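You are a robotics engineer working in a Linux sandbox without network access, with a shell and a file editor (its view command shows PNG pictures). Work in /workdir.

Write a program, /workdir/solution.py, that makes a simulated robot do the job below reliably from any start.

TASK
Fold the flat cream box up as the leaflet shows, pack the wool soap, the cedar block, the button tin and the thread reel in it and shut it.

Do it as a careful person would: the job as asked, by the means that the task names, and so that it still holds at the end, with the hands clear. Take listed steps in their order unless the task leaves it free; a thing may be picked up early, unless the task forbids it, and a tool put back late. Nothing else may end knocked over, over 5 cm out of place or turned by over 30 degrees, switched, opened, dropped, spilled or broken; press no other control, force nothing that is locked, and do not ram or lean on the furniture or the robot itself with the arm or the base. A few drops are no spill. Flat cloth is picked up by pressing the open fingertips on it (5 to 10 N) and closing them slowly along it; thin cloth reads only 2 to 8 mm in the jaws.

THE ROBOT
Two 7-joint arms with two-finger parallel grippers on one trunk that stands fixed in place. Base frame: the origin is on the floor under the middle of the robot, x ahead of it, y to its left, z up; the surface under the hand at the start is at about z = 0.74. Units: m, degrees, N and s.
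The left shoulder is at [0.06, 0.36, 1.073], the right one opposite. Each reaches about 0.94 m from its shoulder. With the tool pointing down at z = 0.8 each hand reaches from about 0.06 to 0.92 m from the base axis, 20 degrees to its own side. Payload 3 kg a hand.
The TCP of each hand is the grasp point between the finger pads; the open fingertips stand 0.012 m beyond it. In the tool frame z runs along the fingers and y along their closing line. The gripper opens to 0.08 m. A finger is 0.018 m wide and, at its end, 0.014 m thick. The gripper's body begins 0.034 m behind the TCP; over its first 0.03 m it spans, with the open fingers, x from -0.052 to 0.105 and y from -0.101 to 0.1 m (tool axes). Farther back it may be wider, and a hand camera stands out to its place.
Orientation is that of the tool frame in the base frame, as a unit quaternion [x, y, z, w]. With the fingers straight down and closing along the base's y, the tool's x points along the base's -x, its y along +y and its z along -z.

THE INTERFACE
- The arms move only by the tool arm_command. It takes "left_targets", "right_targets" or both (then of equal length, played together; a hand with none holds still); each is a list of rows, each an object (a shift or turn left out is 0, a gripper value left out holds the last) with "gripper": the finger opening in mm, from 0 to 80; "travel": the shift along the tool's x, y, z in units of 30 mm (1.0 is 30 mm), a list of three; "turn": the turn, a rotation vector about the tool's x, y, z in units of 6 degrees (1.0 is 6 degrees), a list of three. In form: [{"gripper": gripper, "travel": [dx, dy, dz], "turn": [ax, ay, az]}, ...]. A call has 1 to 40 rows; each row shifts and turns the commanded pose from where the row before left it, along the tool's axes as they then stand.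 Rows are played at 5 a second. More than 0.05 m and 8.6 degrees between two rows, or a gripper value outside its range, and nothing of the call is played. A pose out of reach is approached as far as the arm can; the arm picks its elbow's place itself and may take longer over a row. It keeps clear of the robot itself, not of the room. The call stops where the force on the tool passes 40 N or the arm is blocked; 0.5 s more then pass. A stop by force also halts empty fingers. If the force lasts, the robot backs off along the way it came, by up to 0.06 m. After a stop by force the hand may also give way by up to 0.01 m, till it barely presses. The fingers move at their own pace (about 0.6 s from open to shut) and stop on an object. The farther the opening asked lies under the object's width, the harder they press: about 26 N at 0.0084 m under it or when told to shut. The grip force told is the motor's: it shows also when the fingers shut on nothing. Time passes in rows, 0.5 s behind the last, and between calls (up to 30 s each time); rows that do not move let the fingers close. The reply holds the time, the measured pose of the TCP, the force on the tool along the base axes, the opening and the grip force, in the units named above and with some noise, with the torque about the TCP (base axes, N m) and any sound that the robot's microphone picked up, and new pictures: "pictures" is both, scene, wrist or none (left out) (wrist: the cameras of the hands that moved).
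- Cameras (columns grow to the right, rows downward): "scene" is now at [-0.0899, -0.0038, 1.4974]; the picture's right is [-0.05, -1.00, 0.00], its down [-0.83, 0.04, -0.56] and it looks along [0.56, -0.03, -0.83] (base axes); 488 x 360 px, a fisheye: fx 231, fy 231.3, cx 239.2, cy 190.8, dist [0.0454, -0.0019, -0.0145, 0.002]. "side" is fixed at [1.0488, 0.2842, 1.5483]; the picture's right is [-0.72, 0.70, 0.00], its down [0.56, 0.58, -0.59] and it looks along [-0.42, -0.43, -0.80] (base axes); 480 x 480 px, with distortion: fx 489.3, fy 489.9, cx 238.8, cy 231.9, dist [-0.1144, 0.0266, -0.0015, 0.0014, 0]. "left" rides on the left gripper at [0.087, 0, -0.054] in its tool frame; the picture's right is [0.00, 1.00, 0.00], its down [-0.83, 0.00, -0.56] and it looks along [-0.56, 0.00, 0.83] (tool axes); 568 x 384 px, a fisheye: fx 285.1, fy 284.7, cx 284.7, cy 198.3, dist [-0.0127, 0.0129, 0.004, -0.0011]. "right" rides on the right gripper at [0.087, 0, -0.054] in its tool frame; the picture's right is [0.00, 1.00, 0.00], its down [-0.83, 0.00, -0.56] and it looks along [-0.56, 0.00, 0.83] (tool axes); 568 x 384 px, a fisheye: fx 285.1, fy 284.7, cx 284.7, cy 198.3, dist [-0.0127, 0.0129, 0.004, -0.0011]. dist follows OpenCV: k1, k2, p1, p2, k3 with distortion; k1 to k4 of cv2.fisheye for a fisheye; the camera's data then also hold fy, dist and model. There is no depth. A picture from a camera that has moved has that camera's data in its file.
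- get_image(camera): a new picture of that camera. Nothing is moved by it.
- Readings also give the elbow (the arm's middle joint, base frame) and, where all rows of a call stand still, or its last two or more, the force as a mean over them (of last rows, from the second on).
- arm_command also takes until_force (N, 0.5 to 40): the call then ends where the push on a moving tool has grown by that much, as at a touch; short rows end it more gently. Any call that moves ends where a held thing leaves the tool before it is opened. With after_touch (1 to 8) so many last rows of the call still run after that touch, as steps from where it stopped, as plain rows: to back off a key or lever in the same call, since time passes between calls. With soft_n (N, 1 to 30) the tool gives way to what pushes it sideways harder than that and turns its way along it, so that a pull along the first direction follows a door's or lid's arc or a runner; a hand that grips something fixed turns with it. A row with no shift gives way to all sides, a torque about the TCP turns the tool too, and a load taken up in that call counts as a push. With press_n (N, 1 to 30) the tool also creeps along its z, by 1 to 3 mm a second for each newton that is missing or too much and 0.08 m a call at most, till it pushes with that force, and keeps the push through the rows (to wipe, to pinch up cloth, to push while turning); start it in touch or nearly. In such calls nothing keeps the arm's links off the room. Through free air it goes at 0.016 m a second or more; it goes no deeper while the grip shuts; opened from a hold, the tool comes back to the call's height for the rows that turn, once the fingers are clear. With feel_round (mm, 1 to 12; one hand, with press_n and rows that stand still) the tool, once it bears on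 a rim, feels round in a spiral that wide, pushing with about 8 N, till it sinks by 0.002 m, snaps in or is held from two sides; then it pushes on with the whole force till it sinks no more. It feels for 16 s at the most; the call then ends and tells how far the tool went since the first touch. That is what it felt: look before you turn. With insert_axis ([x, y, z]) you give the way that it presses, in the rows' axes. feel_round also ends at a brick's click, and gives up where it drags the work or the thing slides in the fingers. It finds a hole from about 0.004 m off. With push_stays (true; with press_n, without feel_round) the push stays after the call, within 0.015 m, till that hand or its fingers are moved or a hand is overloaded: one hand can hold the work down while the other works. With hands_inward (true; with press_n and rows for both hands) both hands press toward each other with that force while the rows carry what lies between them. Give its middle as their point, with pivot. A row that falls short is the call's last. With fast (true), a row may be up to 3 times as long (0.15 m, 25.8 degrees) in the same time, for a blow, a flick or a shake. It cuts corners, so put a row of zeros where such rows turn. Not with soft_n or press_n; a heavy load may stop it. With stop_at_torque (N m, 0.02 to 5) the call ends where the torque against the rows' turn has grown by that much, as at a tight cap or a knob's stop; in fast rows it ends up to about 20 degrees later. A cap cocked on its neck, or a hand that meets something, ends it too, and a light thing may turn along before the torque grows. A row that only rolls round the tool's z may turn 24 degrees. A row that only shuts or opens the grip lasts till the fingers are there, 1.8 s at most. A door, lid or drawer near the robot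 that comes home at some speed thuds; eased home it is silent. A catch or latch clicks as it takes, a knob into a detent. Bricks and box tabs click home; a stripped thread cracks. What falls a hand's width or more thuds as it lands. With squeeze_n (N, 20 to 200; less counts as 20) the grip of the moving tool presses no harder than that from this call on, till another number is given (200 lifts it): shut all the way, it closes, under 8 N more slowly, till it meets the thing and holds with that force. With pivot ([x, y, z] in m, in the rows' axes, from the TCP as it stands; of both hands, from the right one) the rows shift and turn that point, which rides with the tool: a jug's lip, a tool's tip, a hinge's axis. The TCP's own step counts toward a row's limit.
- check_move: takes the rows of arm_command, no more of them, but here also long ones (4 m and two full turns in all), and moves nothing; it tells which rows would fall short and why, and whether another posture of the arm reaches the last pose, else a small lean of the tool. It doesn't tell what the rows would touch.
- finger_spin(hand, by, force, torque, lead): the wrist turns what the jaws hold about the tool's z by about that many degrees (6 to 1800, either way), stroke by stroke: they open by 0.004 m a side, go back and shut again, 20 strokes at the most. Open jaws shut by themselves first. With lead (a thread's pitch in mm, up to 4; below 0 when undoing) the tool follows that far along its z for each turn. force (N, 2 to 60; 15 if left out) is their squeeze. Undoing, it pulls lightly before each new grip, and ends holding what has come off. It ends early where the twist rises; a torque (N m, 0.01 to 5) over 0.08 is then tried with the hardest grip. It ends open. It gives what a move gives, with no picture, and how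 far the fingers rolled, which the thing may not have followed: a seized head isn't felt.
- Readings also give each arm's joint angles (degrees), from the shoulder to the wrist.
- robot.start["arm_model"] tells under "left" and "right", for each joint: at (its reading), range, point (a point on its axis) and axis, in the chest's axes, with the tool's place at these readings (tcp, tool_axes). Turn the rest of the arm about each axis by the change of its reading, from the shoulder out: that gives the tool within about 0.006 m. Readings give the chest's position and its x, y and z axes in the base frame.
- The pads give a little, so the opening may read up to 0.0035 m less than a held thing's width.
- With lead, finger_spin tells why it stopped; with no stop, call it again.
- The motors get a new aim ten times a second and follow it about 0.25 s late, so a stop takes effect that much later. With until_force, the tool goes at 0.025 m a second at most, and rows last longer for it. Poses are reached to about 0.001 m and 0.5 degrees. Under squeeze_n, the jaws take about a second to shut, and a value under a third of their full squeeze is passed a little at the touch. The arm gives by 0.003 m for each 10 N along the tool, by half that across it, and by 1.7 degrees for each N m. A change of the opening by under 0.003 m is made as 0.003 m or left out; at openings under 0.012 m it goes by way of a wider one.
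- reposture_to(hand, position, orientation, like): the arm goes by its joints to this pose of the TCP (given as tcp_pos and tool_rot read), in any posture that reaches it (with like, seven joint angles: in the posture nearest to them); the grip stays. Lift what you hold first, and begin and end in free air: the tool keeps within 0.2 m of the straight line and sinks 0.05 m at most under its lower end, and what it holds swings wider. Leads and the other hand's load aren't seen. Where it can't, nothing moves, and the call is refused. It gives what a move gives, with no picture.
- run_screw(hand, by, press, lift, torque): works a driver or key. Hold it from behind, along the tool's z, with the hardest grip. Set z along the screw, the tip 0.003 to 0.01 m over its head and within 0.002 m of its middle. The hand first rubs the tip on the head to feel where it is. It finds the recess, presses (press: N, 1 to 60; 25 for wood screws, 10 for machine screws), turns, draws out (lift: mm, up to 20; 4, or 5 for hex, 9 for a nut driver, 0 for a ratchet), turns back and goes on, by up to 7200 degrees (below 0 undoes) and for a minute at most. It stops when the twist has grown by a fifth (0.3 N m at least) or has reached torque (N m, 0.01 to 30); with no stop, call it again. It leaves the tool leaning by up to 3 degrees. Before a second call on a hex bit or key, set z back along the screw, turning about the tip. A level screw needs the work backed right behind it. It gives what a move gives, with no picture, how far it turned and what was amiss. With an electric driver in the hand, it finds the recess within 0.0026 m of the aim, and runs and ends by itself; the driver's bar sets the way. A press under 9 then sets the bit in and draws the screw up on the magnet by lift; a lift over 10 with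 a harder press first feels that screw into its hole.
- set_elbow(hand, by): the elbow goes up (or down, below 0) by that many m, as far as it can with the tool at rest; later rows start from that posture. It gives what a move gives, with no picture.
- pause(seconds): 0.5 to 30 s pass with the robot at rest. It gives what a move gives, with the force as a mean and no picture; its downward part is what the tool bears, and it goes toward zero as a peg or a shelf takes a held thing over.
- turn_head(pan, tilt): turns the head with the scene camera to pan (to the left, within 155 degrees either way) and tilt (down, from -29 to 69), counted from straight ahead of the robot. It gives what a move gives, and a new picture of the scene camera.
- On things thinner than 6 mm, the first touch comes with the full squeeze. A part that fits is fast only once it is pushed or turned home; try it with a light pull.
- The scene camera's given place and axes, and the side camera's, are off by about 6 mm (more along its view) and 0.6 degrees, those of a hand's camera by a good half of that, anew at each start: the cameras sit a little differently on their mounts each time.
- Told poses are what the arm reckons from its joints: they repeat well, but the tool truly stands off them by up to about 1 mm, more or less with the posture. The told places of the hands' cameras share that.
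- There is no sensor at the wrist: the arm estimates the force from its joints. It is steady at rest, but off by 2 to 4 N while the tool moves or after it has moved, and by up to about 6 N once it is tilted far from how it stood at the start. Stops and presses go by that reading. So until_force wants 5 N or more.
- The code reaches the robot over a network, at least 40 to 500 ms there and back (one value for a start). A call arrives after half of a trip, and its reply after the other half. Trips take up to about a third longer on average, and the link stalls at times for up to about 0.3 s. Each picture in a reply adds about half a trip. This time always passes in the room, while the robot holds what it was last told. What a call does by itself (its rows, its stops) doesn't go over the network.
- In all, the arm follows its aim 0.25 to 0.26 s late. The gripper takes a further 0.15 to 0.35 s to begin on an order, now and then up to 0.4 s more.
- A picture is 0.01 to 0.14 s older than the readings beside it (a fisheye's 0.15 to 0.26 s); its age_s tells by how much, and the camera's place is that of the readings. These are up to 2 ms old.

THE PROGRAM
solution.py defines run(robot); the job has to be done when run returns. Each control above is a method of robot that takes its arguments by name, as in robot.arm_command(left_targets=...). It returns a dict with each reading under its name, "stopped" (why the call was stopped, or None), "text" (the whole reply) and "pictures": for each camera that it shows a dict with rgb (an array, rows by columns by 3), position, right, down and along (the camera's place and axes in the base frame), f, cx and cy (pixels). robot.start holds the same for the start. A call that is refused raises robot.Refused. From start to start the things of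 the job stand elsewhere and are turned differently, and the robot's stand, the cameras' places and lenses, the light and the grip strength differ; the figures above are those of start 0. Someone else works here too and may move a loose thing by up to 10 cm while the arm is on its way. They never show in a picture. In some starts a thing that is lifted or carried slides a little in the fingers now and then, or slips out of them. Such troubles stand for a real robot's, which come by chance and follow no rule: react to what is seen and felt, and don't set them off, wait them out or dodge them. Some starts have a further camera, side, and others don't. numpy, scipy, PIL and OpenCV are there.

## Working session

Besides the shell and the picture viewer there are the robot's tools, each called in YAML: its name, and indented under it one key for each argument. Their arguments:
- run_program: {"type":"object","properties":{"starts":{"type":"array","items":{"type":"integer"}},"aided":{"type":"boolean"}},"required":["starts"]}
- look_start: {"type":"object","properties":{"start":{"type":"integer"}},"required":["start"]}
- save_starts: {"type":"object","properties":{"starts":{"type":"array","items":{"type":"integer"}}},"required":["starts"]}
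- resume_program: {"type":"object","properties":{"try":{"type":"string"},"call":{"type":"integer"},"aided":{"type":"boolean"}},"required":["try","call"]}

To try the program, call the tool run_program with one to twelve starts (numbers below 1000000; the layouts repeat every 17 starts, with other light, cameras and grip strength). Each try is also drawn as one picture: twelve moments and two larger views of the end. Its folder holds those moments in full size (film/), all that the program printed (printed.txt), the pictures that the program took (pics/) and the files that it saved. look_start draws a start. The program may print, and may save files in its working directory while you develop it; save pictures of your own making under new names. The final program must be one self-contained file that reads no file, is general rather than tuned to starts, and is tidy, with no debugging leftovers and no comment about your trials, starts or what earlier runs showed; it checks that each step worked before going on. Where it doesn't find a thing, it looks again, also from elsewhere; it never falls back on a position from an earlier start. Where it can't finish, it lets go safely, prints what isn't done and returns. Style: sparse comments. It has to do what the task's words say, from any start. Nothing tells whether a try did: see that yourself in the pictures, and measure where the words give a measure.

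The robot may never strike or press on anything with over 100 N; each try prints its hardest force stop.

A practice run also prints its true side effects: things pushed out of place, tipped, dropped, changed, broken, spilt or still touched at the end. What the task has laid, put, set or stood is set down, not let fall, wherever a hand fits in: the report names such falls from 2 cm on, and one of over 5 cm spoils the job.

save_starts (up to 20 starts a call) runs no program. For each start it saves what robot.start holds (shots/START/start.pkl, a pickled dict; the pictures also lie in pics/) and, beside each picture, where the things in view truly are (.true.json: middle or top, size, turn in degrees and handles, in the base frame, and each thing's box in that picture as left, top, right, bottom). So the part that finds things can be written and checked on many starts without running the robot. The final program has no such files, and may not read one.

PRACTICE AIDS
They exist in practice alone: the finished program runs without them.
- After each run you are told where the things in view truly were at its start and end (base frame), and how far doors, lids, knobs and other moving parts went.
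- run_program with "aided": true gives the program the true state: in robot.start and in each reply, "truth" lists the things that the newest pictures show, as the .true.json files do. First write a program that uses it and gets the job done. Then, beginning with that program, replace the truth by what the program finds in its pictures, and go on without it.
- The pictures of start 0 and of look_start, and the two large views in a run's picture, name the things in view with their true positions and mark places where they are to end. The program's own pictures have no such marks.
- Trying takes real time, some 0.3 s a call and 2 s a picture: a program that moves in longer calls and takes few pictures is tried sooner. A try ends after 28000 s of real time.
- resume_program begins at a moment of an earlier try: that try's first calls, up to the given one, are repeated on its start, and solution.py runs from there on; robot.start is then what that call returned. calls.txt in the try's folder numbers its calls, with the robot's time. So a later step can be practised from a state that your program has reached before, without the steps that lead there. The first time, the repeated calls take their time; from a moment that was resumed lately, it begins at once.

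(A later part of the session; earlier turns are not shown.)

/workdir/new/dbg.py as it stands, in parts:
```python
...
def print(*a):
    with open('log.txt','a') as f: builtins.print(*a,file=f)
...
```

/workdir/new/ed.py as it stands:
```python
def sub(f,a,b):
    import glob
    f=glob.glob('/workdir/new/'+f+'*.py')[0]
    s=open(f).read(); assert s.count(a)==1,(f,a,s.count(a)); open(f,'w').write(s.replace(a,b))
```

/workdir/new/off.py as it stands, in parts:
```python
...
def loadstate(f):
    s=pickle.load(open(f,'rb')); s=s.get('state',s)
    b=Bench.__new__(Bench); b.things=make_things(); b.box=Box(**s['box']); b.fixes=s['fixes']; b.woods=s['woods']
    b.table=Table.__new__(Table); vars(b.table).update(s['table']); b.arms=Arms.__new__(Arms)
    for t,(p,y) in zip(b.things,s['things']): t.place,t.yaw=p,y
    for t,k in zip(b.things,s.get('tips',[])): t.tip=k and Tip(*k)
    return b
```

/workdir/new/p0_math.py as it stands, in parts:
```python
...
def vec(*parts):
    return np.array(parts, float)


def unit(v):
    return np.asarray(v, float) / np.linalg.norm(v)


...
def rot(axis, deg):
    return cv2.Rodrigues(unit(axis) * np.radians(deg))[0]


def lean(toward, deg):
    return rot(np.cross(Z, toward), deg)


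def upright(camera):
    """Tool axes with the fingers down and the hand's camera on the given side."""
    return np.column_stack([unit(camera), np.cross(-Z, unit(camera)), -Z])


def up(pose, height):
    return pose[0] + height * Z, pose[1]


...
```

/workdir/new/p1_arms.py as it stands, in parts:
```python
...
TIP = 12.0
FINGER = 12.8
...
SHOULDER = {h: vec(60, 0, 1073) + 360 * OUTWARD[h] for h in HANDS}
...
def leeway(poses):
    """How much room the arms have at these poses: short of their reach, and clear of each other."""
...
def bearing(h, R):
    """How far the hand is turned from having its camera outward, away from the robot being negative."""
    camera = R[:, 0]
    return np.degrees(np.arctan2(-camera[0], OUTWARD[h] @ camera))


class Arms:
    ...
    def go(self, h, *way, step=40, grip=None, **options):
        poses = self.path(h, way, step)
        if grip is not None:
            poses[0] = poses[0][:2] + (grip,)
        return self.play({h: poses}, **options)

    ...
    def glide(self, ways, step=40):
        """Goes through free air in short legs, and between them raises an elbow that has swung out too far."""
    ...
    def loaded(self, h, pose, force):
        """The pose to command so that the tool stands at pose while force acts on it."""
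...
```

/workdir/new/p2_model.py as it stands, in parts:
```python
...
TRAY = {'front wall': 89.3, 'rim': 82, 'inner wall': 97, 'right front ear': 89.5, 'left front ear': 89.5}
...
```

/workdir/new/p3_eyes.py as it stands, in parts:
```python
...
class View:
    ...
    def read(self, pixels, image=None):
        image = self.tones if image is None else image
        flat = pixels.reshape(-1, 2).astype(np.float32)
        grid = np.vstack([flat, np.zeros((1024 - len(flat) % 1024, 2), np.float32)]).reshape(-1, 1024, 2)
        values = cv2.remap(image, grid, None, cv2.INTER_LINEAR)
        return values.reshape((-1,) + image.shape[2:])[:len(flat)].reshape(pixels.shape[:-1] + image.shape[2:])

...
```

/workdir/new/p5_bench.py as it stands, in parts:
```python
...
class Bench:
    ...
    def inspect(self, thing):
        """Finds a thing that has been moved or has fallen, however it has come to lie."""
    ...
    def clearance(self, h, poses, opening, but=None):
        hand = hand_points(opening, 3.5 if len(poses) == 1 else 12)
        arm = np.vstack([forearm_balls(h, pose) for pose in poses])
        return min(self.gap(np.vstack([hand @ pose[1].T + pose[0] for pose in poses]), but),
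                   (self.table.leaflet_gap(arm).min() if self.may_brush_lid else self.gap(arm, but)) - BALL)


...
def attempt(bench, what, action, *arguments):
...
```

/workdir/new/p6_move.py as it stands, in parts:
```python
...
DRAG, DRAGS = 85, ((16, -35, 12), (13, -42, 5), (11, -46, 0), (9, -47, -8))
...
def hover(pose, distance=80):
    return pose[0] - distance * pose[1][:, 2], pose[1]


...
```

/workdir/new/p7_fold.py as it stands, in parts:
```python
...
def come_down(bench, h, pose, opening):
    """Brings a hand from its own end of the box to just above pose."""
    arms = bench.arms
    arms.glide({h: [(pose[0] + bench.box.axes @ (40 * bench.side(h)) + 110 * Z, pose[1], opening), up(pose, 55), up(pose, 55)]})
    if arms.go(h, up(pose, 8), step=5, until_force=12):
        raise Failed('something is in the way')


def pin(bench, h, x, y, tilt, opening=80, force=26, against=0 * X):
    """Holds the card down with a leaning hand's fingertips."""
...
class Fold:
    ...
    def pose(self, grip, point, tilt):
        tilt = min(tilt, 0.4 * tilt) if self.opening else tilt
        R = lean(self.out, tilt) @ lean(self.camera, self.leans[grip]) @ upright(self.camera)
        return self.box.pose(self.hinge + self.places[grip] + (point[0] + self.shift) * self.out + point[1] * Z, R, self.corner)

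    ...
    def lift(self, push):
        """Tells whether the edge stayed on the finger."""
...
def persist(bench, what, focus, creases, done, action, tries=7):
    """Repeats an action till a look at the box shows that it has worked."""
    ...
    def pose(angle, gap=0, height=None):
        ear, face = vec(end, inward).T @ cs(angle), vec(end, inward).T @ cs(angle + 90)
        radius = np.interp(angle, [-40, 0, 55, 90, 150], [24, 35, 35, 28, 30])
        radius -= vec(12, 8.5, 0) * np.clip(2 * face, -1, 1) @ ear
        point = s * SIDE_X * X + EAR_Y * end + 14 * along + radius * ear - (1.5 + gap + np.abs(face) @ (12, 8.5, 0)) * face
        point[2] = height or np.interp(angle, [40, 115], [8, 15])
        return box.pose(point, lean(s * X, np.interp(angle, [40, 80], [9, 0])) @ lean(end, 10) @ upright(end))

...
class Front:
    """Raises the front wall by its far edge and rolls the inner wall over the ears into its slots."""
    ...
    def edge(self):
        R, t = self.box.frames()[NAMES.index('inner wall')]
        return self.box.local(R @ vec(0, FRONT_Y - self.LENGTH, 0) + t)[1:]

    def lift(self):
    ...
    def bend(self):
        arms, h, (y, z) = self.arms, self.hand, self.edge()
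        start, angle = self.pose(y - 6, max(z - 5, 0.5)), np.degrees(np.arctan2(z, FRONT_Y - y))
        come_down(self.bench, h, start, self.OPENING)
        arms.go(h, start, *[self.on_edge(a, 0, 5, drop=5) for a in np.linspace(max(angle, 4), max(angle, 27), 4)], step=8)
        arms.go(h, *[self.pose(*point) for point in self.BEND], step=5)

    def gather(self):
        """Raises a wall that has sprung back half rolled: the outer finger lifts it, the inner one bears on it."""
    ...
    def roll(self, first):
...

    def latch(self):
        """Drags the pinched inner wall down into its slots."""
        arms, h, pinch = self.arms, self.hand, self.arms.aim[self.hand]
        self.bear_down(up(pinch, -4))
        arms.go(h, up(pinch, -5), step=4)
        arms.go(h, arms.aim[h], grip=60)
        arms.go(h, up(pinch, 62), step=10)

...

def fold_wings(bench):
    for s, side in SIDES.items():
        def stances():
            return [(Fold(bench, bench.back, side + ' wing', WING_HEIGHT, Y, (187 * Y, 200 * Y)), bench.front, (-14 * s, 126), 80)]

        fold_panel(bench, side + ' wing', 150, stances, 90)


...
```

```bash
cd /workdir/new; cat ../runs/126*/log.txt | cut -c1-170; grep -v "fly" ../runs/126*/trace.txt | cut -c1-130 | head -30
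```

```text
rolling the front wall: the hands would meet
  look 263 ag=0.81 at [623.3  54.6 740.1] 181.1 err [-0.7 -0.4] 0.1 front=90(90) rim=81(70) inner=81(108)
rolling the front wall: the hands would meet
  look 268 ag=0.80 at [623.5  54.6 740.1] 181.1 err [-0.5 -0.4] 0.1 front=90(90) rim=79(70) inner=84(108)
rolling the front wall: the hands would meet
  look 273 ag=0.80 at [623.4  54.7 740.1] 181.1 err [-0.6 -0.3] 0.1 front=90(90) rim=81(70) inner=83(108)
rolling the front wall: the hands would meet
  look 278 ag=0.81 at [623.5  54.4 740.1] 181.1 err [-0.5 -0.6] 0.1 front=90(90) rim=82(70) inner=81(108)
rolling the front wall: the hands would meet
  look 283 ag=0.80 at [623.6  54.4 740.1] 181.1 err [-0.4 -0.6] 0.1 front=89(90) rim=81(70) inner=82(108)
rolling the front wall: the hands would meet
  look 288 ag=0.81 at [623.6  54.5 740.1] 181.1 err [-0.4 -0.5] 0.1 front=90(90) rim=81(70) inner=81(108)
rolling the front wall: the hands would meet
  look 293 ag=0.81 at [623.5  54.6 740.1] 181.0 err [-0.5 -0.4] 0.0 front=89(90) rim=78(70) inner=102(108)
rolling the front wall: the hands would meet
  look 298 ag=0.81 at [623.5  54.6 740.1] 181.1 err [-0.5 -0.4] 0.1 front=90(90) rim=82(70) inner=80(108)
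rolling the front wall: the hands would meet
  look 303 ag=0.80 at [623.3  54.7 740.1] 181.1 err [-0.7 -0.3] 0.1 front=90(90) rim=81(70) inner=80(108)
rolling the front wall: the hands would meet
  look 308 ag=0.80 at [623.3  54.6 740.1] 181.1 err [-0.7 -0.4] 0.1 front=90(90) rim=81(70) inner=80(108)
rolling the front wall: the hands would meet
  look 313 ag=0.81 at [623.5  54.5 740.1] 181.1 err [-0.5 -0.5] 0.1 front=90(90) rim=83(70) inner=81(108)
rolling the front wall: the hands would meet
  look 318 ag=0.81 at [623.4  54.5 740.1] 181.1 err [-0.6 -0.5] 0.1 front=89(90) rim=80(70) inner=100(108)
<run_path>.Failed: rolling the front wall did not work ['drive', 'fold_front', 'persist']
259 413 ease_off<attempt L[0.9 -130.4 172.4] lag[0 0 0] F[1 0 -2] g80 R[1.1 70.7 171.8] lag[0 0 -0.1] F[-1 2 1] g80 o0.0 l356 e-30
260 414 ease_off<attempt L[0.7 -130.4 176.7] lag[-0.2 0 0.3] F[1 1 -2] g80 R[1 70.8 176.1] lag[-0.1 0.1 0.3] F[-2 1 1] g80 o0.0 l3
264 418 ease_off<attempt L[-0.3 -130.3 173.5] lag[0 -0.1 0 ] F[1 1 -2] g80 R[0.5 70.3 173.4] lag[0.1 0 0 ] F[-2 1 2] g80 o0.1 l356
265 418 ease_off<attempt L[-0.5 -130.3 177.5] lag[-0.2 0 0 ] F[1 2 -2] g80 R[0.3 70.2 177.3] lag[-0.2 -0.1 -0.1] F[-2 0 1] g80 o0.
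269 422 ease_off<attempt L[0.8 -129.4 173.2] lag[0 -0.1 0 ] F[0 1 -1] g80 R[-0.4 70 172.9] lag[0.1 0 0 ] F[-2 0 3] g80 o0.1 l356 e
270 423 ease_off<attempt L[-0.2 -129.5 177 ] lag[-0.9 -0.1 -0.2] F[1 0 -3] g80 R[-0.3 70.2 176.8] lag[0 0.2 -0.1] F[-2 1 2] g80 o0
274 427 ease_off<attempt L[-0.1 -130.8 173.1] lag[0 -0.1 0 ] F[2 2 0] g80 R[0.4 70.1 173.1] lag[0 0 0] F[-2 -1 3] g80 o0.1 l356 e-
275 428 ease_off<attempt L[0.1 -130.5 177.2] lag[0.2 0.3 0.1] F[1 1 -1] g80 R[0.5 69.9 177.1] lag[0.1 -0.2 0 ] F[-1 0 1] g80 o0.3 
279 432 ease_off<attempt L[-0.3 -129.5 172.7] lag[0 0 0.1] F[0 0 -2] g80 R[0.3 69.5 173.2] lag[0 0 0.1] F[-1 0 1] g80 o0.1 l356 e-
280 432 ease_off<attempt L[0.1 -129.8 176.7] lag[0.4 -0.2 0 ] F[0 1 -2] g80 R[0.2 69.9 176.9] lag[-0.1 0.4 -0.3] F[-2 0 1] g80 o0.
284 436 ease_off<attempt L[0 -129.7 173.6] lag[0 0 0] F[-1 1 -2] g80 R[-0.7 70.1 173.1] lag[0 0 0] F[-1 0 2] g80 o0.1 l356 e-303
285 437 ease_off<attempt L[-0.1 -130.3 177.5] lag[-0.1 -0.6 -0.1] F[0 1 -2] g80 R[-0.7 70 177.1] lag[0 -0.1 0 ] F[-2 0 2] g80 o0.3
289 441 ease_off<attempt L[0 -129.9 173.1] lag[-0.1 0 0.1] F[0 1 -1] g80 R[0.2 70.1 173.2] lag[0 0 0] F[-1 0 4] g80 o0.1 l356 e-30
290 442 ease_off<attempt L[-0.2 -130.1 176.6] lag[-0.2 -0.2 -0.5] F[1 0 -2] g80 R[0.2 70.3 176.7] lag[0 0.2 -0.5] F[-2 0 3] g80 o0
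294 446 ease_off<attempt L[0.3 -130 173 ] lag[0 0 0] F[0 1 -1] g80 R[0.4 70.2 172.7] lag[0 0 0] F[-2 0 2] g80 o0.1 l356 e-303
295 446 ease_off<attempt L[0.2 -130 176.2] lag[-0.1 0 -0.8] F[2 0 -1] g80 R[0.2 70.4 176.4] lag[-0.2 0.2 -0.3] F[-3 0 1] g80 o0.3 
299 450 ease_off<attempt L[0 -130.2 172.8] lag[0 0 0.1] F[1 2 -0] g80 R[-0.5 69.8 173.6] lag[0 -0.1 0 ] F[-2 -1 1] g80 o0.1 l356 e
300 451 ease_off<attempt L[0.1 -130.3 176.7] lag[0.1 -0.1 -0.1] F[3 1 -2] g80 R[-0.7 69.9 177.3] lag[-0.2 0.1 -0.3] F[-1 0 1] g80 
304 455 ease_off<attempt L[-0.1 -130 173 ] lag[0 0 0] F[2 -1 -0] g80 R[-0.2 69.9 172.6] lag[0 0.1 0 ] F[0 1 2] g80 o0.1 l356 e-303
305 455 ease_off<attempt L[-0.2 -130.2 177.5] lag[-0.1 -0.2 0.5] F[0 -1 -3] g80 R[-0.2 70.2 176.8] lag[0 0.3 0.2] F[0 1 2] g80 o0.
309 459 ease_off<attempt L[-0.2 -130.4 172.6] lag[0 0 0] F[0 0 -1] g80 R[0.1 70.1 172.8] lag[0 0 0] F[-1 0 3] g80 o0.1 l356 e-303
310 460 ease_off<attempt L[-0.1 -130.3 176.7] lag[0.1 0.1 0.1] F[1 1 -3] g80 R[0.1 69.8 176.7] lag[0 -0.3 -0.1] F[-2 1 2] g80 o0.3
314 464 ease_off<attempt L[0.1 -130.4 174 ] lag[0 0 0] F[1 0 -3] g80 R[0.3 69.8 173.8] lag[0 0 0] F[-1 0 3] g80 o0.1 l356 e-303
315 465 ease_off<attempt L[0.1 -130.3 177 ] lag[0 0.1 -1 ] F[0 1 -2] g80 R[0.5 70 177.4] lag[0.1 0.2 -0.4] F[-1 1 2] g80 o0.3 l356
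```

```bash
cd /workdir/new; python3 - <<'EOF'
from ed import sub
sub('p7','''        rim = self.box.pose(vec(0, -63, 43), self.R)
        come_down(''','''        rim = self.box.pose(vec(0, -63, 43), self.R)
        self.arms.glide({self.bench.back: [self.box.pose(vec(0, 160, 170), upright(Y))]})
        come_down(''')
EOF
grep -n "def press" -A6 p7_fold.py; ./bld 125_start115 257 fold_front fold_front; ls ../runs | tail -2
```

```text
269:    def press(self):
270-        rim = self.box.pose(vec(0, -63, 43), self.R)
271-        self.arms.glide({self.bench.back: [self.box.pose(vec(0, 160, 170), upright(Y))]})
272-        come_down(self.bench, self.hand, up(rim, 3), 0)
273-        self.bear_down(rim)
274-
275-    def bear_down(self, pose):
125_start118
126_start115
```

resume_program:
  try: "125_start115"
  call: 257
  aided: true

```text
start 115: the program ran to its end; ended at 468 s after 44 calls; force stops 0; side effects: none; picture: runs/127_start115/film.png
truly, at the start (base frame, m): flat cream box middle [0.659, 0.004, 0.741], turned -172.0 degrees; wool soap middle [0.873, -0.105, 0.749], turned 100.0 degrees; flat cream box inside top [0.66, 0.002, 0.743], turned -172.0 degrees; cedar block middle [0.862, 0.055, 0.749], turned -151.0 degrees; button tin middle [0.529, 0.156, 0.749], turned -141.0 degrees; thread reel middle [0.451, 0.157, 0.75], turned -153.0 degrees; flat cream box right lid wing middle [0.591, -0.177, 0.741], turned to 0.0 degrees (shut 90.0, open 0.0); flat cream box right back ear middle [0.571, -0.094, 0.741], turned to 0.0 degrees (shut 90.0, open 0.0); box leaflet middle [0.63, -0.469, 0.873], turned -176.0 degrees; flat cream box lid flap middle [0.692, -0.238, 0.741], turned to 0.0 degrees (shut 90.0, open 0.0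); flat cream box lid middle [0.682, -0.162, 0.741], turned to -0.0 degrees (shut 90.0, open 0.0); flat cream box inner wall middle [0.642, 0.134, 0.741], turned to 0.0 degrees (shut 90.0, open 0.0); flat cream box right side middle [0.559, -0.01, 0.741], turned to 0.0 degrees (shut 90.0, open 0.0); flat cream box back wall middle [0.671, -0.082, 0.741], turned to -0.0 degrees (shut 90.0, open 0.0); flat cream box wall top middle [0.645, 0.112, 0.741], turned to -0.0 degrees (shut 90.0, open 0.0); flat cream box front wall middle [0.648, 0.089, 0.741], turned to -0.0 degrees (shut 90.0, open 0.0)
truly, at the end (base frame, m): flat cream box middle [0.623, 0.056, 0.742], turned -179.0 degrees; wool soap middle [0.873, -0.105, 0.749], turned 100.0 degrees; flat cream box inside top [0.623, 0.054, 0.743], turned -179.0 degrees; cedar block middle [0.862, 0.055, 0.749], turned -151.0 degrees; button tin middle [0.803, 0.156, 0.749], turned -141.0 degrees; thread reel middle [0.424, 0.157, 0.75], turned -153.0 degrees; flat cream box wall top middle [0.622, 0.119, 0.782], turned to 70.7 degrees (shut 90.0, open 0.0); flat cream box right back ear middle [0.565, -0.01, 0.761], turned to 87.7 degrees (shut 90.0, open 0.0); flat cream box left back ear middle [0.685, -0.007, 0.762], turned to 87.7 degrees (shut 90.0, open 0.0); flat cream box front wall middle [0.622, 0.122, 0.761], turned to 89.5 degrees (shut 90.0, open 0.0); flat cream box inner wall middle [0.622, 0.115, 0.764], turned to 106.4 degrees (shut 90.0, open 0.0); flat cream box back wall middle [0.625, -0.031, 0.742], turned to -0.1 degrees (shut 90.0, open 0.0); flat cream box left front ear middle [0.68, 0.12, 0.762], turned to 89.5 degrees (shut 90.0, open 0.0); flat cream box right side middle [0.541, 0.054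, 0.761], turned to 88.9 degrees (shut 90.0, open 0.0); flat cream box left side middle [0.705, 0.057, 0.761], turned to 87.8 degrees (shut 90.0, open 0.0); flat cream box lid middle [0.627, -0.112, 0.742], turned to 0.0 degrees (shut 90.0, open 0.0)
truly, parts that move: flat cream box right lid wing turns from 90 (shut) to 0 (open) degrees: 0 at the start, 0 to 0.1 on the way, 0.1 at the end; flat cream box right back ear turns from 90 (shut) to 0 (open) degrees: 0 at the start, 0 to 87.7 on the way, 87.7 at the end; flat cream box lid flap turns from 90 (shut) to 0 (open) degrees: 0 at the start, 0 to 0 on the way, 0 at the end; flat cream box lid turns from 90 (shut) to 0 (open) degrees: -0 at the start, -0 to -0 on the way, 0 at the end; flat cream box inner wall turns from 90 (shut) to 0 (open) degrees: 0 at the start, 0 to 107.7 on the way, 106.4 at the end; flat cream box right side turns from 90 (shut) to 0 (open) degrees: 0 at the start, 0 to 88.9 on the way, 88.9 at the end; flat cream box back wall turns from 90 (shut) to 0 (open) degrees: -0 at the start, -0.1 to -0 on the way, -0.1 at the end; flat cream box wall top turns from 90 (shut) to 0 (open) degrees: -0 at the start, -0 to 71 on the way, 70.7 at the end
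```

```bash
cd /workdir/new; d=$(ls -dt ../runs/* | head -1); echo $d; cat $d/log.txt | cut -c1-170 | head; grep -v "fly" $d/trace.txt | cut -c1-110 | head -12
```

```text
../runs/127_start115
  look 279 ag=0.81 at [623.5  54.5 740.1] 181.1 err [-0.5 -0.5] 0.1 front=90(90) rim=81(70) inner=80(107)
  look 301 ag=0.80 at [623.1  55.2 740.1] 181.2 err [ 0.1 -0.8] 0.2 front=90(90) rim=76(71) inner=82(106)
## fold_front call 301 t 468.1
259 414 press<action R[-0.2 158.5 170.3] lag[-0.2 -1.5 0.2] F[-2 -1 2] g80 o0.1 l356 e-338
260 416 come_down<press L[0.7 -120.6 167.4] lag[0.2 0.6 0.5] F[2 -2 -0] g0 o0.2 l345 e-338
261 417 come_down<press L[0.1 -112.6 161.6] lag[0 -0.5 0.1] F[0 0 -0] g0 o0.6 l334 e-338
262 418 come_down<press L[-0.2 -103.2 155.7] lag[-0.1 -0.2 -0.3] F[1 1 -0] g0 o0.4 l323 e-338
263 420 come_down<press L[-0.5 -63.3 100.9] lag[-0.4 -0.3 -0.1] F[-1 0 -0] g0 o0.3 l304 e-338
264 422 come_down<press L[-0.6 -63 53.4] lag[-0.5 0 -0.6] F[0 1 -1] g0 o0.3 l297 e-338
265 424 bear_down<press L[0.1 -63.1 43.8] lag[-1 0.4 5.8] F[4 1 12] g0 o0.3 l297 e-338
266 425 bear_down<press L[0.1 -63 43.7] lag[-1.6 0.7 8.7] F[6 1 18] g0 o0.4 l297 e-338
267 426 bear_down<press L[0 -63 43.6] lag[-2 0.9 10.7] F[5 1 22] g0 o0.5 l297 e-338
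268 427 bear_down<press L[0 -63 43.6] lag[-2.4 1.1 12.4] F[7 0 26] g0 o0.6 l297 e-338
269 427 ease_off<attempt L[-0.1 -63.4 46.3] lag[-0.2 -0.3 -1.3] F[2 0 -1] g0 R[0 158.7 174.4] lag[-0.1 0.1 -0.
280 442 press<action R[0.4 159.8 169.5] lag[0.4 -0.2 -0.5] F[-2 -1 0] g80 o0.2 l341 e-341
```

```bash
cd /workdir/new; awk '$1>=239 && $1<=246' ../runs/125_start115/calls.txt | tr '\n' ';'; echo; for d in ../runs/12[23]*; do n=$(grep "NOTE.*click" $d/log.txt | awk '{print $2}' | head -1); echo "$(basename $d) $(awk -v n=$n '$1>=n-1 && $1<=n' $d/trace.txt | sed 's/ o[0-9].*//;s/<action//' | tr '\n' '|')"; done
cat > extra.py <<'EOF'
def test(bench):
    f=Front(bench); arms,h=f.arms,f.hand
    arms.glide({bench.back: [bench.box.pose(vec(0, 110, 110), lean(Y,24)@upright(Y))]})
    come_down(bench,h,f.pose(-42+FINGER,30,0,40),40)
    PICS[0]=[bench.back]
    for inner,z,outer in f.ROLL[6:]:
        arms.go(h, f.pose(inner + FINGER, z, 0, inner - outer), step=4); print(arms.reply[h+'_finger_force'], {n[15:]:t['now'] for n,t in bench.robot.fresh.items() if n[15:] in ('wall top','inner wall','front wall')})
    f.latch()
STAGES=[test]
EOF
./bld 125_start115 257 test
```

```text
239 384.5 s arm_command;240 385.8 s arm_command;241 387.1 s arm_command;242 392.7 s arm_command;243 394.1 s arm_command;244 395.1 s arm_command;245 396.2 s arm_command;246 397.0 s arm_command;
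122_start60 258 436 roll L[-0.3 -61.9 9.8] lag[-0.2 0.7 1.8] F[2 1 4] g9|259 438 latch L[-0.8 -61.9 5.4] lag[-1.8 1.2 6.2] F[2 0 16] g10|
122_start61 318 592 roll L[-0.3 -63.3 10.4] lag[-0.3 -1.3 2.4] F[-2 0 3] g11|319 594 roll L[-0.5 -63.2 9.3] lag[-0.5 -0.7 1.2] F[-1 0 -0] g10|
122_start62 228 369 roll L[0 -59.4 9.5] lag[0 0 0] F[0 0 -1] g16|229 370 roll L[-0.4 -62.6 8.8] lag[-0.4 -0.6 0.7] F[1 0 1] g10|
122_start63 232 364 latch L[-1.1 -62.1 7.6] lag[-2.6 1.5 13.9] F[4 -6 29] g10|233 365 latch L[-1 -62.2 6.9] lag[-2.9 1.6 14.8] F[3 -6 32] g10|
122_start64 246 440 latch L[-0.8 -63 7 ] lag[-3 0.6 13.8] F[5 -1 26] g9|247 441 latch L[-0.8 -62.9 6.9] lag[-3.3 0.8 15.4] F[7 -2 30] g9|
122_start65 230 402 roll L[-0.7 -62.1 8.6] lag[-0.7 0.4 0.6] F[2 1 3] g9|231 403 latch L[-0.9 -62.1 7.5] lag[-1.8 1 8.4] F[3 0 20] g10|
122_start68 288 470 latch L[-0.7 -62.5 7.5] lag[-2.4 0.7 11.4] F[3 -1 23] g10|289 471 latch L[-0.9 -62.4 7 ] lag[-3 1.1 13.3] F[2 0 28] g10|
122_start83 284 506 roll L[-0.3 -62.6 8.7] lag[-0.4 -0.1 0.6] F[0 2 0] g9|285 508 latch L[-0.8 -62.3 7.4] lag[-1.8 0.4 8 ] F[6 2 19] g9|
123_start61 256 490 roll L[-0.6 -62.5 9.1] lag[-0.5 0.1 1.1] F[0 -1 3] g9|257 491 latch L[-0.4 -62.2 7.8] lag[-1.3 0.8 8.7] F[4 -3 20] g10|
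123_start74 306 504 latch L[-0.5 -62.7 7.7] lag[-1.5 0.2 8.5] F[5 -3 17] g9|307 505 latch L[-0.6 -62.6 7.5] lag[-2.2 0.7 11.5] F[6 -2 25] g9|
123_start75 241 390 roll L[-1.2 -60.5 10.5] lag[-1.1 -0.6 2.5] F[0 -2 6] g16|242 391 roll L[-0.8 -62.2 9 ] lag[0 0 0] F[1 0 4] g10|
123_start76 217 362 roll L[-0.1 -62.2 8.2] lag[-0.1 0.3 0.1] F[2 0 -0] g9|218 363 latch L[-0.3 -62.5 7.6] lag[-1.2 0.4 8.3] F[7 -1 19] g9|
123_start77 248 392 latch L[-0.7 -62.1 9.1] lag[-1.6 1 9.9] F[2 -1 20] g9|249 392 latch L[-0.7 -62 8.3] lag[-2.3 1.5 12.4] F[2 -2 26] g9|
123_start78 257 479 roll L[-0.7 -62 10.3] lag[-0.8 0.5 2.3] F[1 1 2] g9|258 480 latch L[-0.9 -62.1 9 ] lag[-1.9 0.9 9.9] F[2 1 17] g10|
123_start79 233 380 latch L[-1 -62.1 8 ] lag[-3 1.5 14.3] F[6 -2 29] g9|234 380 latch L[-0.9 -62.1 7.5] lag[-3.2 1.7 15.4] F[8 -1 32] g9|
123_start80 240 438 latch L[-0.1 -61.9 9.1] lag[-1.1 1.2 9.9] F[5 -3 20] g9|241 439 latch L[-0.1 -61.8 8.7] lag[-1.7 1.7 12.8] F[4 -4 25] g9|
```

resume_program:
  try: "125_start115"
  call: 257
  aided: true

```text
start 115: the program ran to its end; ended at 449 s after 40 calls; force stops 0; side effects: none; picture: runs/128_start115/film.png
truly, at the start (base frame, m): flat cream box middle [0.659, 0.004, 0.741], turned -172.0 degrees; wool soap middle [0.873, -0.105, 0.749], turned 100.0 degrees; flat cream box inside top [0.66, 0.002, 0.743], turned -172.0 degrees; cedar block middle [0.862, 0.055, 0.749], turned -151.0 degrees; button tin middle [0.529, 0.156, 0.749], turned -141.0 degrees; thread reel middle [0.451, 0.157, 0.75], turned -153.0 degrees; flat cream box right lid wing middle [0.591, -0.177, 0.741], turned to 0.0 degrees (shut 90.0, open 0.0); flat cream box right back ear middle [0.571, -0.094, 0.741], turned to 0.0 degrees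 (shut 90.0, open 0.0); box leaflet middle [0.63, -0.469, 0.873], turned -176.0 degrees; flat cream box lid flap middle [0.692, -0.238, 0.741], turned to 0.0 degrees (shut 90.0, open 0.0); flat cream box lid middle [0.682, -0.162, 0.741], turned to -0.0 degrees (shut 90.0, open 0.0); flat cream box inner wall middle [0.642, 0.134, 0.741], turned to 0.0 degrees (shut 90.0, open 0.0); flat cream box right side middle [0.559, -0.01, 0.741], turned to 0.0 degrees (shut 90.0, open 0.0); flat cream box back wall middle [0.671, -0.082, 0.741], turned to -0.0 degrees (shut 90.0, open 0.0); flat cream box wall top middle [0.645, 0.112, 0.741], turned to -0.0 degrees (shut 90.0, open 0.0); flat cream box front wall middle [0.648, 0.089, 0.741], turned to -0.0 degrees (shut 90.0, open 0.0)
truly, at the end (base frame, m): flat cream box middle [0.624, 0.054, 0.742], turned -179.0 degrees; wool soap middle [0.873, -0.105, 0.749], turned 100.0 degrees; flat cream box inside top [0.624, 0.052, 0.743], turned -179.0 degrees; cedar block middle [0.862, 0.055, 0.749], turned -151.0 degrees; button tin middle [0.803, 0.156, 0.749], turned -141.0 degrees; thread reel middle [0.424, 0.157, 0.75], turned -153.0 degrees; box leaflet middle [0.63, -0.469, 0.873], turned -176.0 degrees; flat cream box lid flap middle [0.629, -0.19, 0.742], turned to 0.0 degrees (shut 90.0, open 0.0); flat cream box wall top middle [0.623, 0.117, 0.781], turned to 79.7 degrees (shut 90.0, open 0.0); flat cream box front wall middle [0.623, 0.121, 0.761], turned to 89.3 degrees (shut 90.0, open 0.0); flat cream box inner wall middle [0.623, 0.114, 0.763], turned to 99.0 degrees (shut 90.0, open 0.0); flat cream box lid middle [0.628, -0.113, 0.742], turned to 0.0 degrees (shut 90.0, open 0.0); flat cream box right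 lid wing middle [0.536, -0.118, 0.742], turned to 0.1 degrees (shut 90.0, open 0.0); flat cream box left lid wing middle [0.719, -0.114, 0.742], turned to 0.1 degrees (shut 90.0, open 0.0)
truly, parts that move: flat cream box right lid wing turns from 90 (shut) to 0 (open) degrees: 0 at the start, 0 to 0.1 on the way, 0.1 at the end; flat cream box right back ear turns from 90 (shut) to 0 (open) degrees: 0 at the start, 0 to 87.7 on the way, 87.7 at the end; flat cream box lid flap turns from 90 (shut) to 0 (open) degrees: 0 at the start, 0 to 0 on the way, 0 at the end; flat cream box lid turns from 90 (shut) to 0 (open) degrees: -0 at the start, -0 to -0 on the way, 0 at the end; flat cream box inner wall turns from 90 (shut) to 0 (open) degrees: 0 at the start, 0 to 107.9 on the way, 99 at the end; flat cream box right side turns from 90 (shut) to 0 (open) degrees: 0 at the start, 0 to 88.9 on the way, 88.4 at the end; flat cream box back wall turns from 90 (shut) to 0 (open) degrees: -0 at the start, -0.1 to -0 on the way, -0 at the end; flat cream box wall top turns from 90 (shut) to 0 (open) degrees: -0 at the start, -0 to 80.2 on the way, 79.7 at the end
```

```bash
cd /workdir/new; d=$(ls -dt ../runs/* | head -1); echo $d; cat $d/log.txt | cut -c1-170 | head; grep -v "fly\|come_d" $d/trace.txt | cut -c1-150 | head -14
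```

```text
../runs/128_start115
0.1 {'inner wall': 107.7, 'front wall': 89.6, 'wall top': 70.2}
0.0 {'inner wall': 107.7, 'front wall': 89.6, 'wall top': 70.2}
0.0 {'inner wall': 107.7, 'front wall': 89.6, 'wall top': 70.2}
0.0 {'inner wall': 107.7, 'front wall': 89.6, 'wall top': 70.2}
2.8 {'front wall': 89.7, 'inner wall': 107.3, 'wall top': 70.7}
17.7 {'front wall': 89.8, 'inner wall': 107.9, 'wall top': 72.3}
   NOTE 282 heard: click, click
## test call 289 t 441.9
ALL DONE
259 414 test<drive R[0.5 89 140.7] lag[0 -1.3 0 ] F[-2 1 1] g80 o0.3 l356 e-338
260 415 test<drive R[-0.1 98.8 125.6] lag[-0.4 -1.4 0.4] F[-2 0 2] g80 o0.2 l356 e-358
261 416 test<drive R[0.1 109.3 109.9] lag[0.1 -0.7 -0.1] F[-1 0 3] g80 o0.2 l356 e-382
262 417 set_elbow right [0.2871, -0.3108, 1.3018] [4.8, 31.5, 21.5, 113.4, 23.3, 29.8, -88.2]
268 427 test<drive L[-1.1 -55.1 12.6] lag[-1.1 1 -0.4] F[-1 1 -1] g28 o0.3 l286 e-311 | [-0.5 -0.2] 0 inner=108 rim=70
270 429 test<drive L[-0.9 -55.2 8 ] lag[-0.9 0.9 0 ] F[1 1 -1] g28 o0.3 l285 e-311 | [-0.5 -0.2] 0 inner=108 rim=70
272 430 test<drive L[-1.5 -57.6 8.1] lag[-1.4 0.5 0 ] F[1 0 -0] g22 o0.3 l286 e-311 | [-0.5 0.8] 0 inner=108 rim=70
274 431 test<drive L[-0.3 -59.7 8.1] lag[-0.3 0.3 0 ] F[0 2 0] g16 o0.3 l287 e-311 | [-0.5 0.8] 0 inner=108 rim=70
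276 433 test<drive L[-0.4 -61.8 8.2] lag[-0.4 0.2 0.1] F[0 2 -1] g11 o0.2 l288 e-311 | [-0.5 0.8] 0 inner=107 rim=71
278 434 test<drive L[-0.5 -62.8 8.1] lag[-0.4 -0.3 0 ] F[0 1 -1] g9 o0.3 l289 e-311 | [-0.5 0.8] 0 inner=108 rim=72
280 436 bear_down<latch L[-1.2 -62.4 7.4] lag[-2.2 0.6 8.4] F[2 -2 15] g9 o0.6 l292 e-311 | [-0.5 0.8] 0 inner=104 rim=76
282 437 bear_down<latch L[-1.3 -62.1 6.5] lag[-2.8 1.2 10.4] F[3 1 19] g9 o1.0 l292 e-311 | [-0.5 0.8] 0 inner=100
284 438 latch<test L[-1.2 -62.1 6.5] lag[-1.1 0.4 3.5] F[1 1 7] g9 o0.6 l292 e-311 | [-0.5 0.8] 0 inner=100
286 440 latch<test L[-1.1 -62 6.4] lag[-1 0.5 3.4] F[-1 2 -1] g60 o0.6 l292 e-311 | [-0.5 0.8] 0 
```

```bash
cd /workdir/new; python3 - <<'EOF'
import re
s=open('p7_fold.py').read()
a=s.index('    def latch(self):'); b=s.index('def fold_wings')
s=s[:a]+'''    def straddle(self):
        come_down(self.bench, self.hand, self.pose(-29, 30, 0, 40), 40)

    def latch(self):
        """Drags the pinched inner wall down into its slots."""
        arms, h, pinch = self.arms, self.hand, self.arms.aim[self.hand]
        for force in (12, 20, 26, 30, 32):
            if arms.clicks < 2:
                arms.go(h, arms.loaded(h, up(pinch, -4), force * Z), step=3)
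        arms.go(h, up(pinch, -5), step=4)
        arms.go(h, arms.aim[h], grip=60)
        arms.go(h, up(pinch, 62), step=10)


def fold_front(bench):
    """The front wall stays upright only once both its tabs have clicked home."""
    def holds(angles):
        return angles['front wall'] > 84 and (bench.arms.clicks >= 2 or len(pinches) > 4)

    def action(count):
        front, angles = Front(bench), bench.box.angles
        pin(bench, bench.back, 0, 52, 24, 0, 24)
        if front.edge()[1] < 5 and angles['front wall'] < 30:
            return front.lift()
        if angles['front wall'] > 84:
            pinches.append(count)
            front.straddle()
            front.roll(6)
        elif angles['rim'] + angles['inner wall'] < 70:
            front.bend()
            front.roll(0)
        else:
            front.gather()
            front.roll(5)
        angles.update(TRAY)
        front.latch()

    pinches, creases = [], {'front wall': (0, 93), 'rim': (0, 100), 'inner wall': (0, 110)}
    persist(bench, 'rolling the front wall', -30, creases, holds, action, 12)
    bench.box.angles.update(TRAY)


'''+s[b:]
open('p7_fold.py','w').write(s)
EOF
cp extra.plain extra.py; ./bld 125_start115 257 fold_front fold_front
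```

```text
(no output)
```

resume_program:
  try: "125_start115"
  call: 257
  aided: true

```text
start 115: the program ran to its end; ended at 506 s after 67 calls; force stops 0; side effects: none; picture: runs/129_start115/film.png
truly, at the start (base frame, m): flat cream box middle [0.659, 0.004, 0.741], turned -172.0 degrees; wool soap middle [0.873, -0.105, 0.749], turned 100.0 degrees; flat cream box inside top [0.66, 0.002, 0.743], turned -172.0 degrees; cedar block middle [0.862, 0.055, 0.749], turned -151.0 degrees; button tin middle [0.529, 0.156, 0.749], turned -141.0 degrees; thread reel middle [0.451, 0.157, 0.75], turned -153.0 degrees; flat cream box right lid wing middle [0.591, -0.177, 0.741], turned to 0.0 degrees (shut 90.0, open 0.0); flat cream box right back ear middle [0.571, -0.094, 0.741], turned to 0.0 degrees (shut 90.0, open 0.0); box leaflet middle [0.63, -0.469, 0.873], turned -176.0 degrees; flat cream box lid flap middle [0.692, -0.238, 0.741], turned to 0.0 degrees (shut 90.0, open 0.0); flat cream box lid middle [0.682, -0.162, 0.741], turned to -0.0 degrees (shut 90.0, open 0.0); flat cream box inner wall middle [0.642, 0.134, 0.741], turned to 0.0 degrees (shut 90.0, open 0.0); flat cream box right side middle [0.559, -0.01, 0.741], turned to 0.0 degrees (shut 90.0, open 0.0); flat cream box back wall middle [0.671, -0.082, 0.741], turned to -0.0 degrees (shut 90.0, open 0.0); flat cream box wall top middle [0.645, 0.112, 0.741], turned to -0.0 degrees (shut 90.0, open 0.0); flat cream box front wall middle [0.648, 0.089, 0.741], turned to -0.0 degrees (shut 90.0, open 0.0)
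truly, at the end (base frame, m): flat cream box middle [0.625, 0.053, 0.742], turned -179.0 degrees; wool soap middle [0.873, -0.105, 0.749], turned 100.0 degrees; flat cream box inside top [0.625, 0.051, 0.743], turned -179.0 degrees; cedar block middle [0.862, 0.055, 0.749], turned -151.0 degrees; button tin middle [0.803, 0.156, 0.749], turned -141.0 degrees; thread reel middle [0.424, 0.157, 0.75], turned -153.0 degrees; flat cream box wall top middle [0.624, 0.117, 0.781], turned to 80.2 degrees (shut 90.0, open 0.0); flat cream box left back ear middle [0.686, -0.01, 0.761], turned to 87.5 degrees (shut 90.0, open 0.0); flat cream box right back ear middle [0.567, -0.012, 0.761], turned to 87.6 degrees (shut 90.0, open 0.0); flat cream box front wall middle [0.624, 0.12, 0.761], turned to 89.3 degrees (shut 90.0, open 0.0); flat cream box inner wall middle [0.624, 0.113, 0.762], turned to 98.6 degrees (shut 90.0, open 0.0); flat cream box back wall middle [0.627, -0.033, 0.741], turned to -0.0 degrees (shut 90.0, open 0.0); flat cream box right side middle [0.544, 0.052, 0.761], turned to 89.3 degrees (shut 90.0, open 0.0); flat cream box left side middle [0.707, 0.055, 0.761], turned to 89.1 degrees (shut 90.0, open 0.0); flat cream box lid middle [0.628, -0.114, 0.742], turned to 0.0 degrees (shut 90.0, open 0.0); flat cream box left lid wing middle [0.72, -0.115, 0.742], turned to 0.1 degrees (shut 90.0, open 0.0)
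truly, parts that move: flat cream box right lid wing turns from 90 (shut) to 0 (open) degrees: 0 at the start, 0 to 0.1 on the way, 0.1 at the end; flat cream box right back ear turns from 90 (shut) to 0 (open) degrees: 0 at the start, 0 to 87.7 on the way, 87.6 at the end; flat cream box lid flap turns from 90 (shut) to 0 (open) degrees: 0 at the start, 0 to 0.1 on the way, 0.1 at the end; flat cream box lid turns from 90 (shut) to 0 (open) degrees: -0 at the start, -0 to 0.4 on the way, 0 at the end; flat cream box inner wall turns from 90 (shut) to 0 (open) degrees: 0 at the start, 0 to 109.5 on the way, 98.6 at the end; flat cream box right side turns from 90 (shut) to 0 (open) degrees: 0 at the start, 0 to 89.4 on the way, 89.3 at the end; flat cream box back wall turns from 90 (shut) to 0 (open) degrees: -0 at the start, -0.2 to 0.5 on the way, -0 at the end; flat cream box wall top turns from 90 (shut) to 0 (open) degrees: -0 at the start, -0 to 80.6 on the way, 80.2 at the end
```

```bash
cd /workdir/new; d=$(ls -dt ../runs/* | head -1); echo $d; cat $d/log.txt | cut -c1-170 | head
cat > extra.py <<'EOF'
def test(bench):
    bench.things[0].place=vec(930,-38,740); bench.inspect(bench.things[0]); SPLIT[0]=4
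    attempt(bench,'x',bring_near,bench,bench.things[0]); SPLIT[0]=0
STAGES=[test,fetch]
EOF
./bld 125_start117 364 test fetch
```

```text
../runs/129_start115
rolling the front wall: the hands would meet
  look 282 ag=0.74 at [624.   54.4 740.1] 181.1 err [ 0.  -0.6] 0.1 front=53(52) rim=-0(54) inner=84(63)
   STOP 304 stopped in row 1 (left hand): the held thing left the tool; the commanded pose is now the measured one
   NOTE 307 heard: click, click
  look 324 ag=0.76 at [625.2  52.7 740.1] 181.0 err [ 0.2 -0.3] -0.0 front=89(89) rim=89(80) inner=75(99)
## fold_front call 324 t 505.5
```

resume_program:
  try: "124_start117"
  call: 388
  aided: true

```text
start 117: the program ran to its end; ended at 705 s after 60 calls; force stops 0; side effects: none; picture: runs/130_start117/film.png
truly, at the start (base frame, m): flat cream box middle [0.684, 0.075, 0.741], turned 160.0 degrees; wool soap middle [0.853, -0.043, 0.749], turned 25.0 degrees; flat cream box inside top [0.683, 0.074, 0.743], turned 160.0 degrees; cedar block middle [0.878, 0.155, 0.749], turned -126.0 degrees; button tin middle [0.482, 0.121, 0.749], turned -70.0 degrees; thread reel middle [0.478, -0.025, 0.75], turned 47.0 degrees; box leaflet middle [0.641, -0.35, 0.873], turned 168.0 degrees; flat cream box lid flap middle [0.601, -0.154, 0.741], turned to 0.0 degrees (shut 90.0, open 0.0); flat cream box left lid wing middle [0.712, -0.115, 0.741], turned to 0.0 degrees (shut 90.0, open 0.0); flat cream box lid middle [0.627, -0.082, 0.741], turned to -0.0 degrees (shut 90.0, open 0.0); flat cream box right front ear middle [0.619, 0.192, 0.741], turned to -0.0 degrees (shut 90.0, open 0.0); flat cream box right side middle [0.589, 0.11, 0.741], turned to 0.0 degrees (shut 90.0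, open 0.0); flat cream box right lid wing middle [0.54, -0.053, 0.741], turned to 0.0 degrees (shut 90.0, open 0.0); flat cream box wall top middle [0.721, 0.178, 0.741], turned to -0.0 degrees (shut 90.0, open 0.0); flat cream box inner wall middle [0.729, 0.199, 0.741], turned to 0.0 degrees (shut 90.0, open 0.0); flat cream box front wall middle [0.713, 0.156, 0.741], turned to -0.0 degrees (shut 90.0, open 0.0)
truly, at the end (base frame, m): flat cream box middle [0.592, 0.159, 0.742], turned 179.0 degrees; wool soap middle [0.934, -0.038, 0.749], turned 24.0 degrees; flat cream box inside top [0.592, 0.157, 0.743], turned 179.0 degrees; cedar block middle [0.756, 0.198, 0.749], turned 176.0 degrees; button tin middle [0.464, -0.1, 0.749], turned -70.0 degrees; thread reel middle [0.838, 0.2, 0.75], turned 47.0 degrees; flat cream box wall top middle [0.593, 0.222, 0.781], turned to 80.7 degrees (shut 90.0, open 0.0); flat cream box inner wall middle [0.593, 0.218, 0.762], turned to 98.1 degrees (shut 90.0, open 0.0); flat cream box front wall middle [0.593, 0.225, 0.761], turned to 89.3 degrees (shut 90.0, open 0.0); flat cream box right front ear middle [0.536, 0.223, 0.76], turned to 89.5 degrees (shut 90.0, open 0.0); flat cream box left front ear middle [0.651, 0.221, 0.762], turned to 89.5 degrees (shut 90.0, open 0.0); flat cream box lid middle [0.59, -0.009, 0.742], turned to 0.0 degrees (shut 90.0, open 0.0); flat cream box right lid wing middle [0.513, -0.01, 0.756], turned to 92.9 degrees (shut 90.0, open 0.0); flat cream box left lid wing middle [0.665, -0.012, 0.756], turned to 96.7 degrees (shut 90.0, open 0.0); flat cream box left back ear middle [0.651, 0.094, 0.762], turned to 88.0 degrees (shut 90.0, open 0.0); flat cream box right side middle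 [0.511, 0.16, 0.761], turned to 91.2 degrees (shut 90.0, open 0.0)
truly, parts that move: flat cream box lid flap turns from 90 (shut) to 0 (open) degrees: 0 at the start, 0 to 93.4 on the way, 48.6 at the end; flat cream box left lid wing turns from 90 (shut) to 0 (open) degrees: 0 at the start, 0 to 161.9 on the way, 96.7 at the end; flat cream box lid turns from 90 (shut) to 0 (open) degrees: -0 at the start, -0.1 to 0.1 on the way, 0 at the end; flat cream box right front ear turns from 90 (shut) to 0 (open) degrees: -0 at the start, -56.9 to 158.5 on the way, 89.5 at the end; flat cream box right side turns from 90 (shut) to 0 (open) degrees: 0 at the start, 0 to 153.8 on the way, 91.2 at the end; flat cream box right lid wing turns from 90 (shut) to 0 (open) degrees: 0 at the start, 0 to 155.8 on the way, 92.9 at the end; flat cream box wall top turns from 90 (shut) to 0 (open) degrees: -0 at the start, -0.4 to 98.7 on the way, 80.7 at the end; flat cream box inner wall turns from 90 (shut) to 0 (open) degrees: 0 at the start, -0.1 to 108.6 on the way, 98.1 at the end
```

```bash
cd /workdir/new; d=$(ls -dt ../runs/* | head -1); echo $d; cat $d/log.txt | cut -c1-170 | head -24; grep "drag" $d/trace.txt | cut -c1-130 | tail -16
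```

```text
../runs/130_start117
  look 372 ag=0.80 at [591.7 157.8 740. ] 179.2 err [-0.3 -1.2] 0.2
  INSPECT 380 wool soap [-348.  190.] 27 None e[3. 1.] z9 tilt 0
x: there is no way to move the wool soap
## test call 382 t 643.6
fetching the wool soap: there is no way to move the wool soap
fetching the wool soap: there is no way to move the wool soap
  carry 400 cedar block left turn 90 tilt 19 lift 12 2 [873. 154.] -> [756. 200.] off [-0.2 -2.1] err (array([-0.2, -0.1]), -2, 0)
  carry 416 thread reel left turn 150 tilt 19 lift 30 2 [ 696. -183.] -> [836. 200.] off [ 2. -1.] err (array([ 0., -1.]), 0, 0)
  look 424 ag=0.80 at [591.4 158.1 740. ] 179.2 err [-0.6 -0.9] 0.2
## fetch call 424 t 704.7
```

```bash
cd /workdir/new; python3 - <<'EOF'
from ed import sub
sub('p7','''    def straddle(self):
''','''    def straddle(self):
        self.arms.glide({self.bench.back: [self.box.pose(vec(0, 160, 170), upright(Y))]})
''')
sub('p7','''        pin(bench, bench.back, 0, 52, 24, 0, 24)
        if front.edge()[1] < 5''','''        if angles['front wall'] <= 84:
            pin(bench, bench.back, 0, 52, 24, 0, 24)
        if front.edge()[1] < 5''')
EOF
cat > o14.py <<'EOF'
exec(open('off.py').read())
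bench=loadstate('/workdir/runs/130_start117/state_382.pkl'); thing=bench.things[0]; print(thing.place,thing.yaw)
thing.place=vec(934,-38,740); h='right'; axes = rot(Z, thing.yaw)
for inset,tilt,turn in itertools.product((9,),(-42,-47,-51),(-35,-28,28,35)):
        back = unit((SHOULDER[h] - thing.place) * (1, 1, 0))
        spot = axes @ (np.clip(back @ axes * (1 if thing.round else 3), -1, 1) * (thing.size / 2 - inset)) + thing.size * Z
        camera = rot(Z, turn) @ -back
        R = lean(camera, tilt) @ upright(camera)
        pose = thing.place + spot - R @ vec(-8, -46 * np.sign(R[:, 1] @ back), TIP), R
        print(inset,tilt,turn,spot,leeway({h: pose}).round(1),bench.clearance(h, [pose, hover(pose), (pose[0] + DRAG * back, R)], 80, thing).round(),bearing(h,R).round())
EOF
python3 o14.py
```

```text
[936.7 -36.8 740. ] 26
9 -42 -35 [-18.3  -5.9  19. ] -9.4 -20.0 -75.0
9 -42 -28 [-18.3  -5.9  19. ] -9.3 -27.0 -82.0
9 -42 28 [-18.3  -5.9  19. ] -9.3 -23.0 -138.0
9 -42 35 [-18.3  -5.9  19. ] -9.3 -25.0 -145.0
9 -47 -35 [-18.3  -5.9  19. ] -4.8 -5.0 -75.0
9 -47 -28 [-18.3  -5.9  19. ] -4.9 -14.0 -82.0
9 -47 28 [-18.3  -5.9  19. ] -4.9 -8.0 -138.0
9 -47 35 [-18.3  -5.9  19. ] -4.8 -11.0 -145.0
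9 -51 -35 [-18.3  -5.9  19. ] -1.9 -2.0 -75.0
9 -51 -28 [-18.3  -5.9  19. ] -2.3 -12.0 -82.0
9 -51 28 [-18.3  -5.9  19. ] -2.4 -4.0 -138.0
9 -51 35 [-18.3  -5.9  19. ] -1.9 -6.0 -145.0
```

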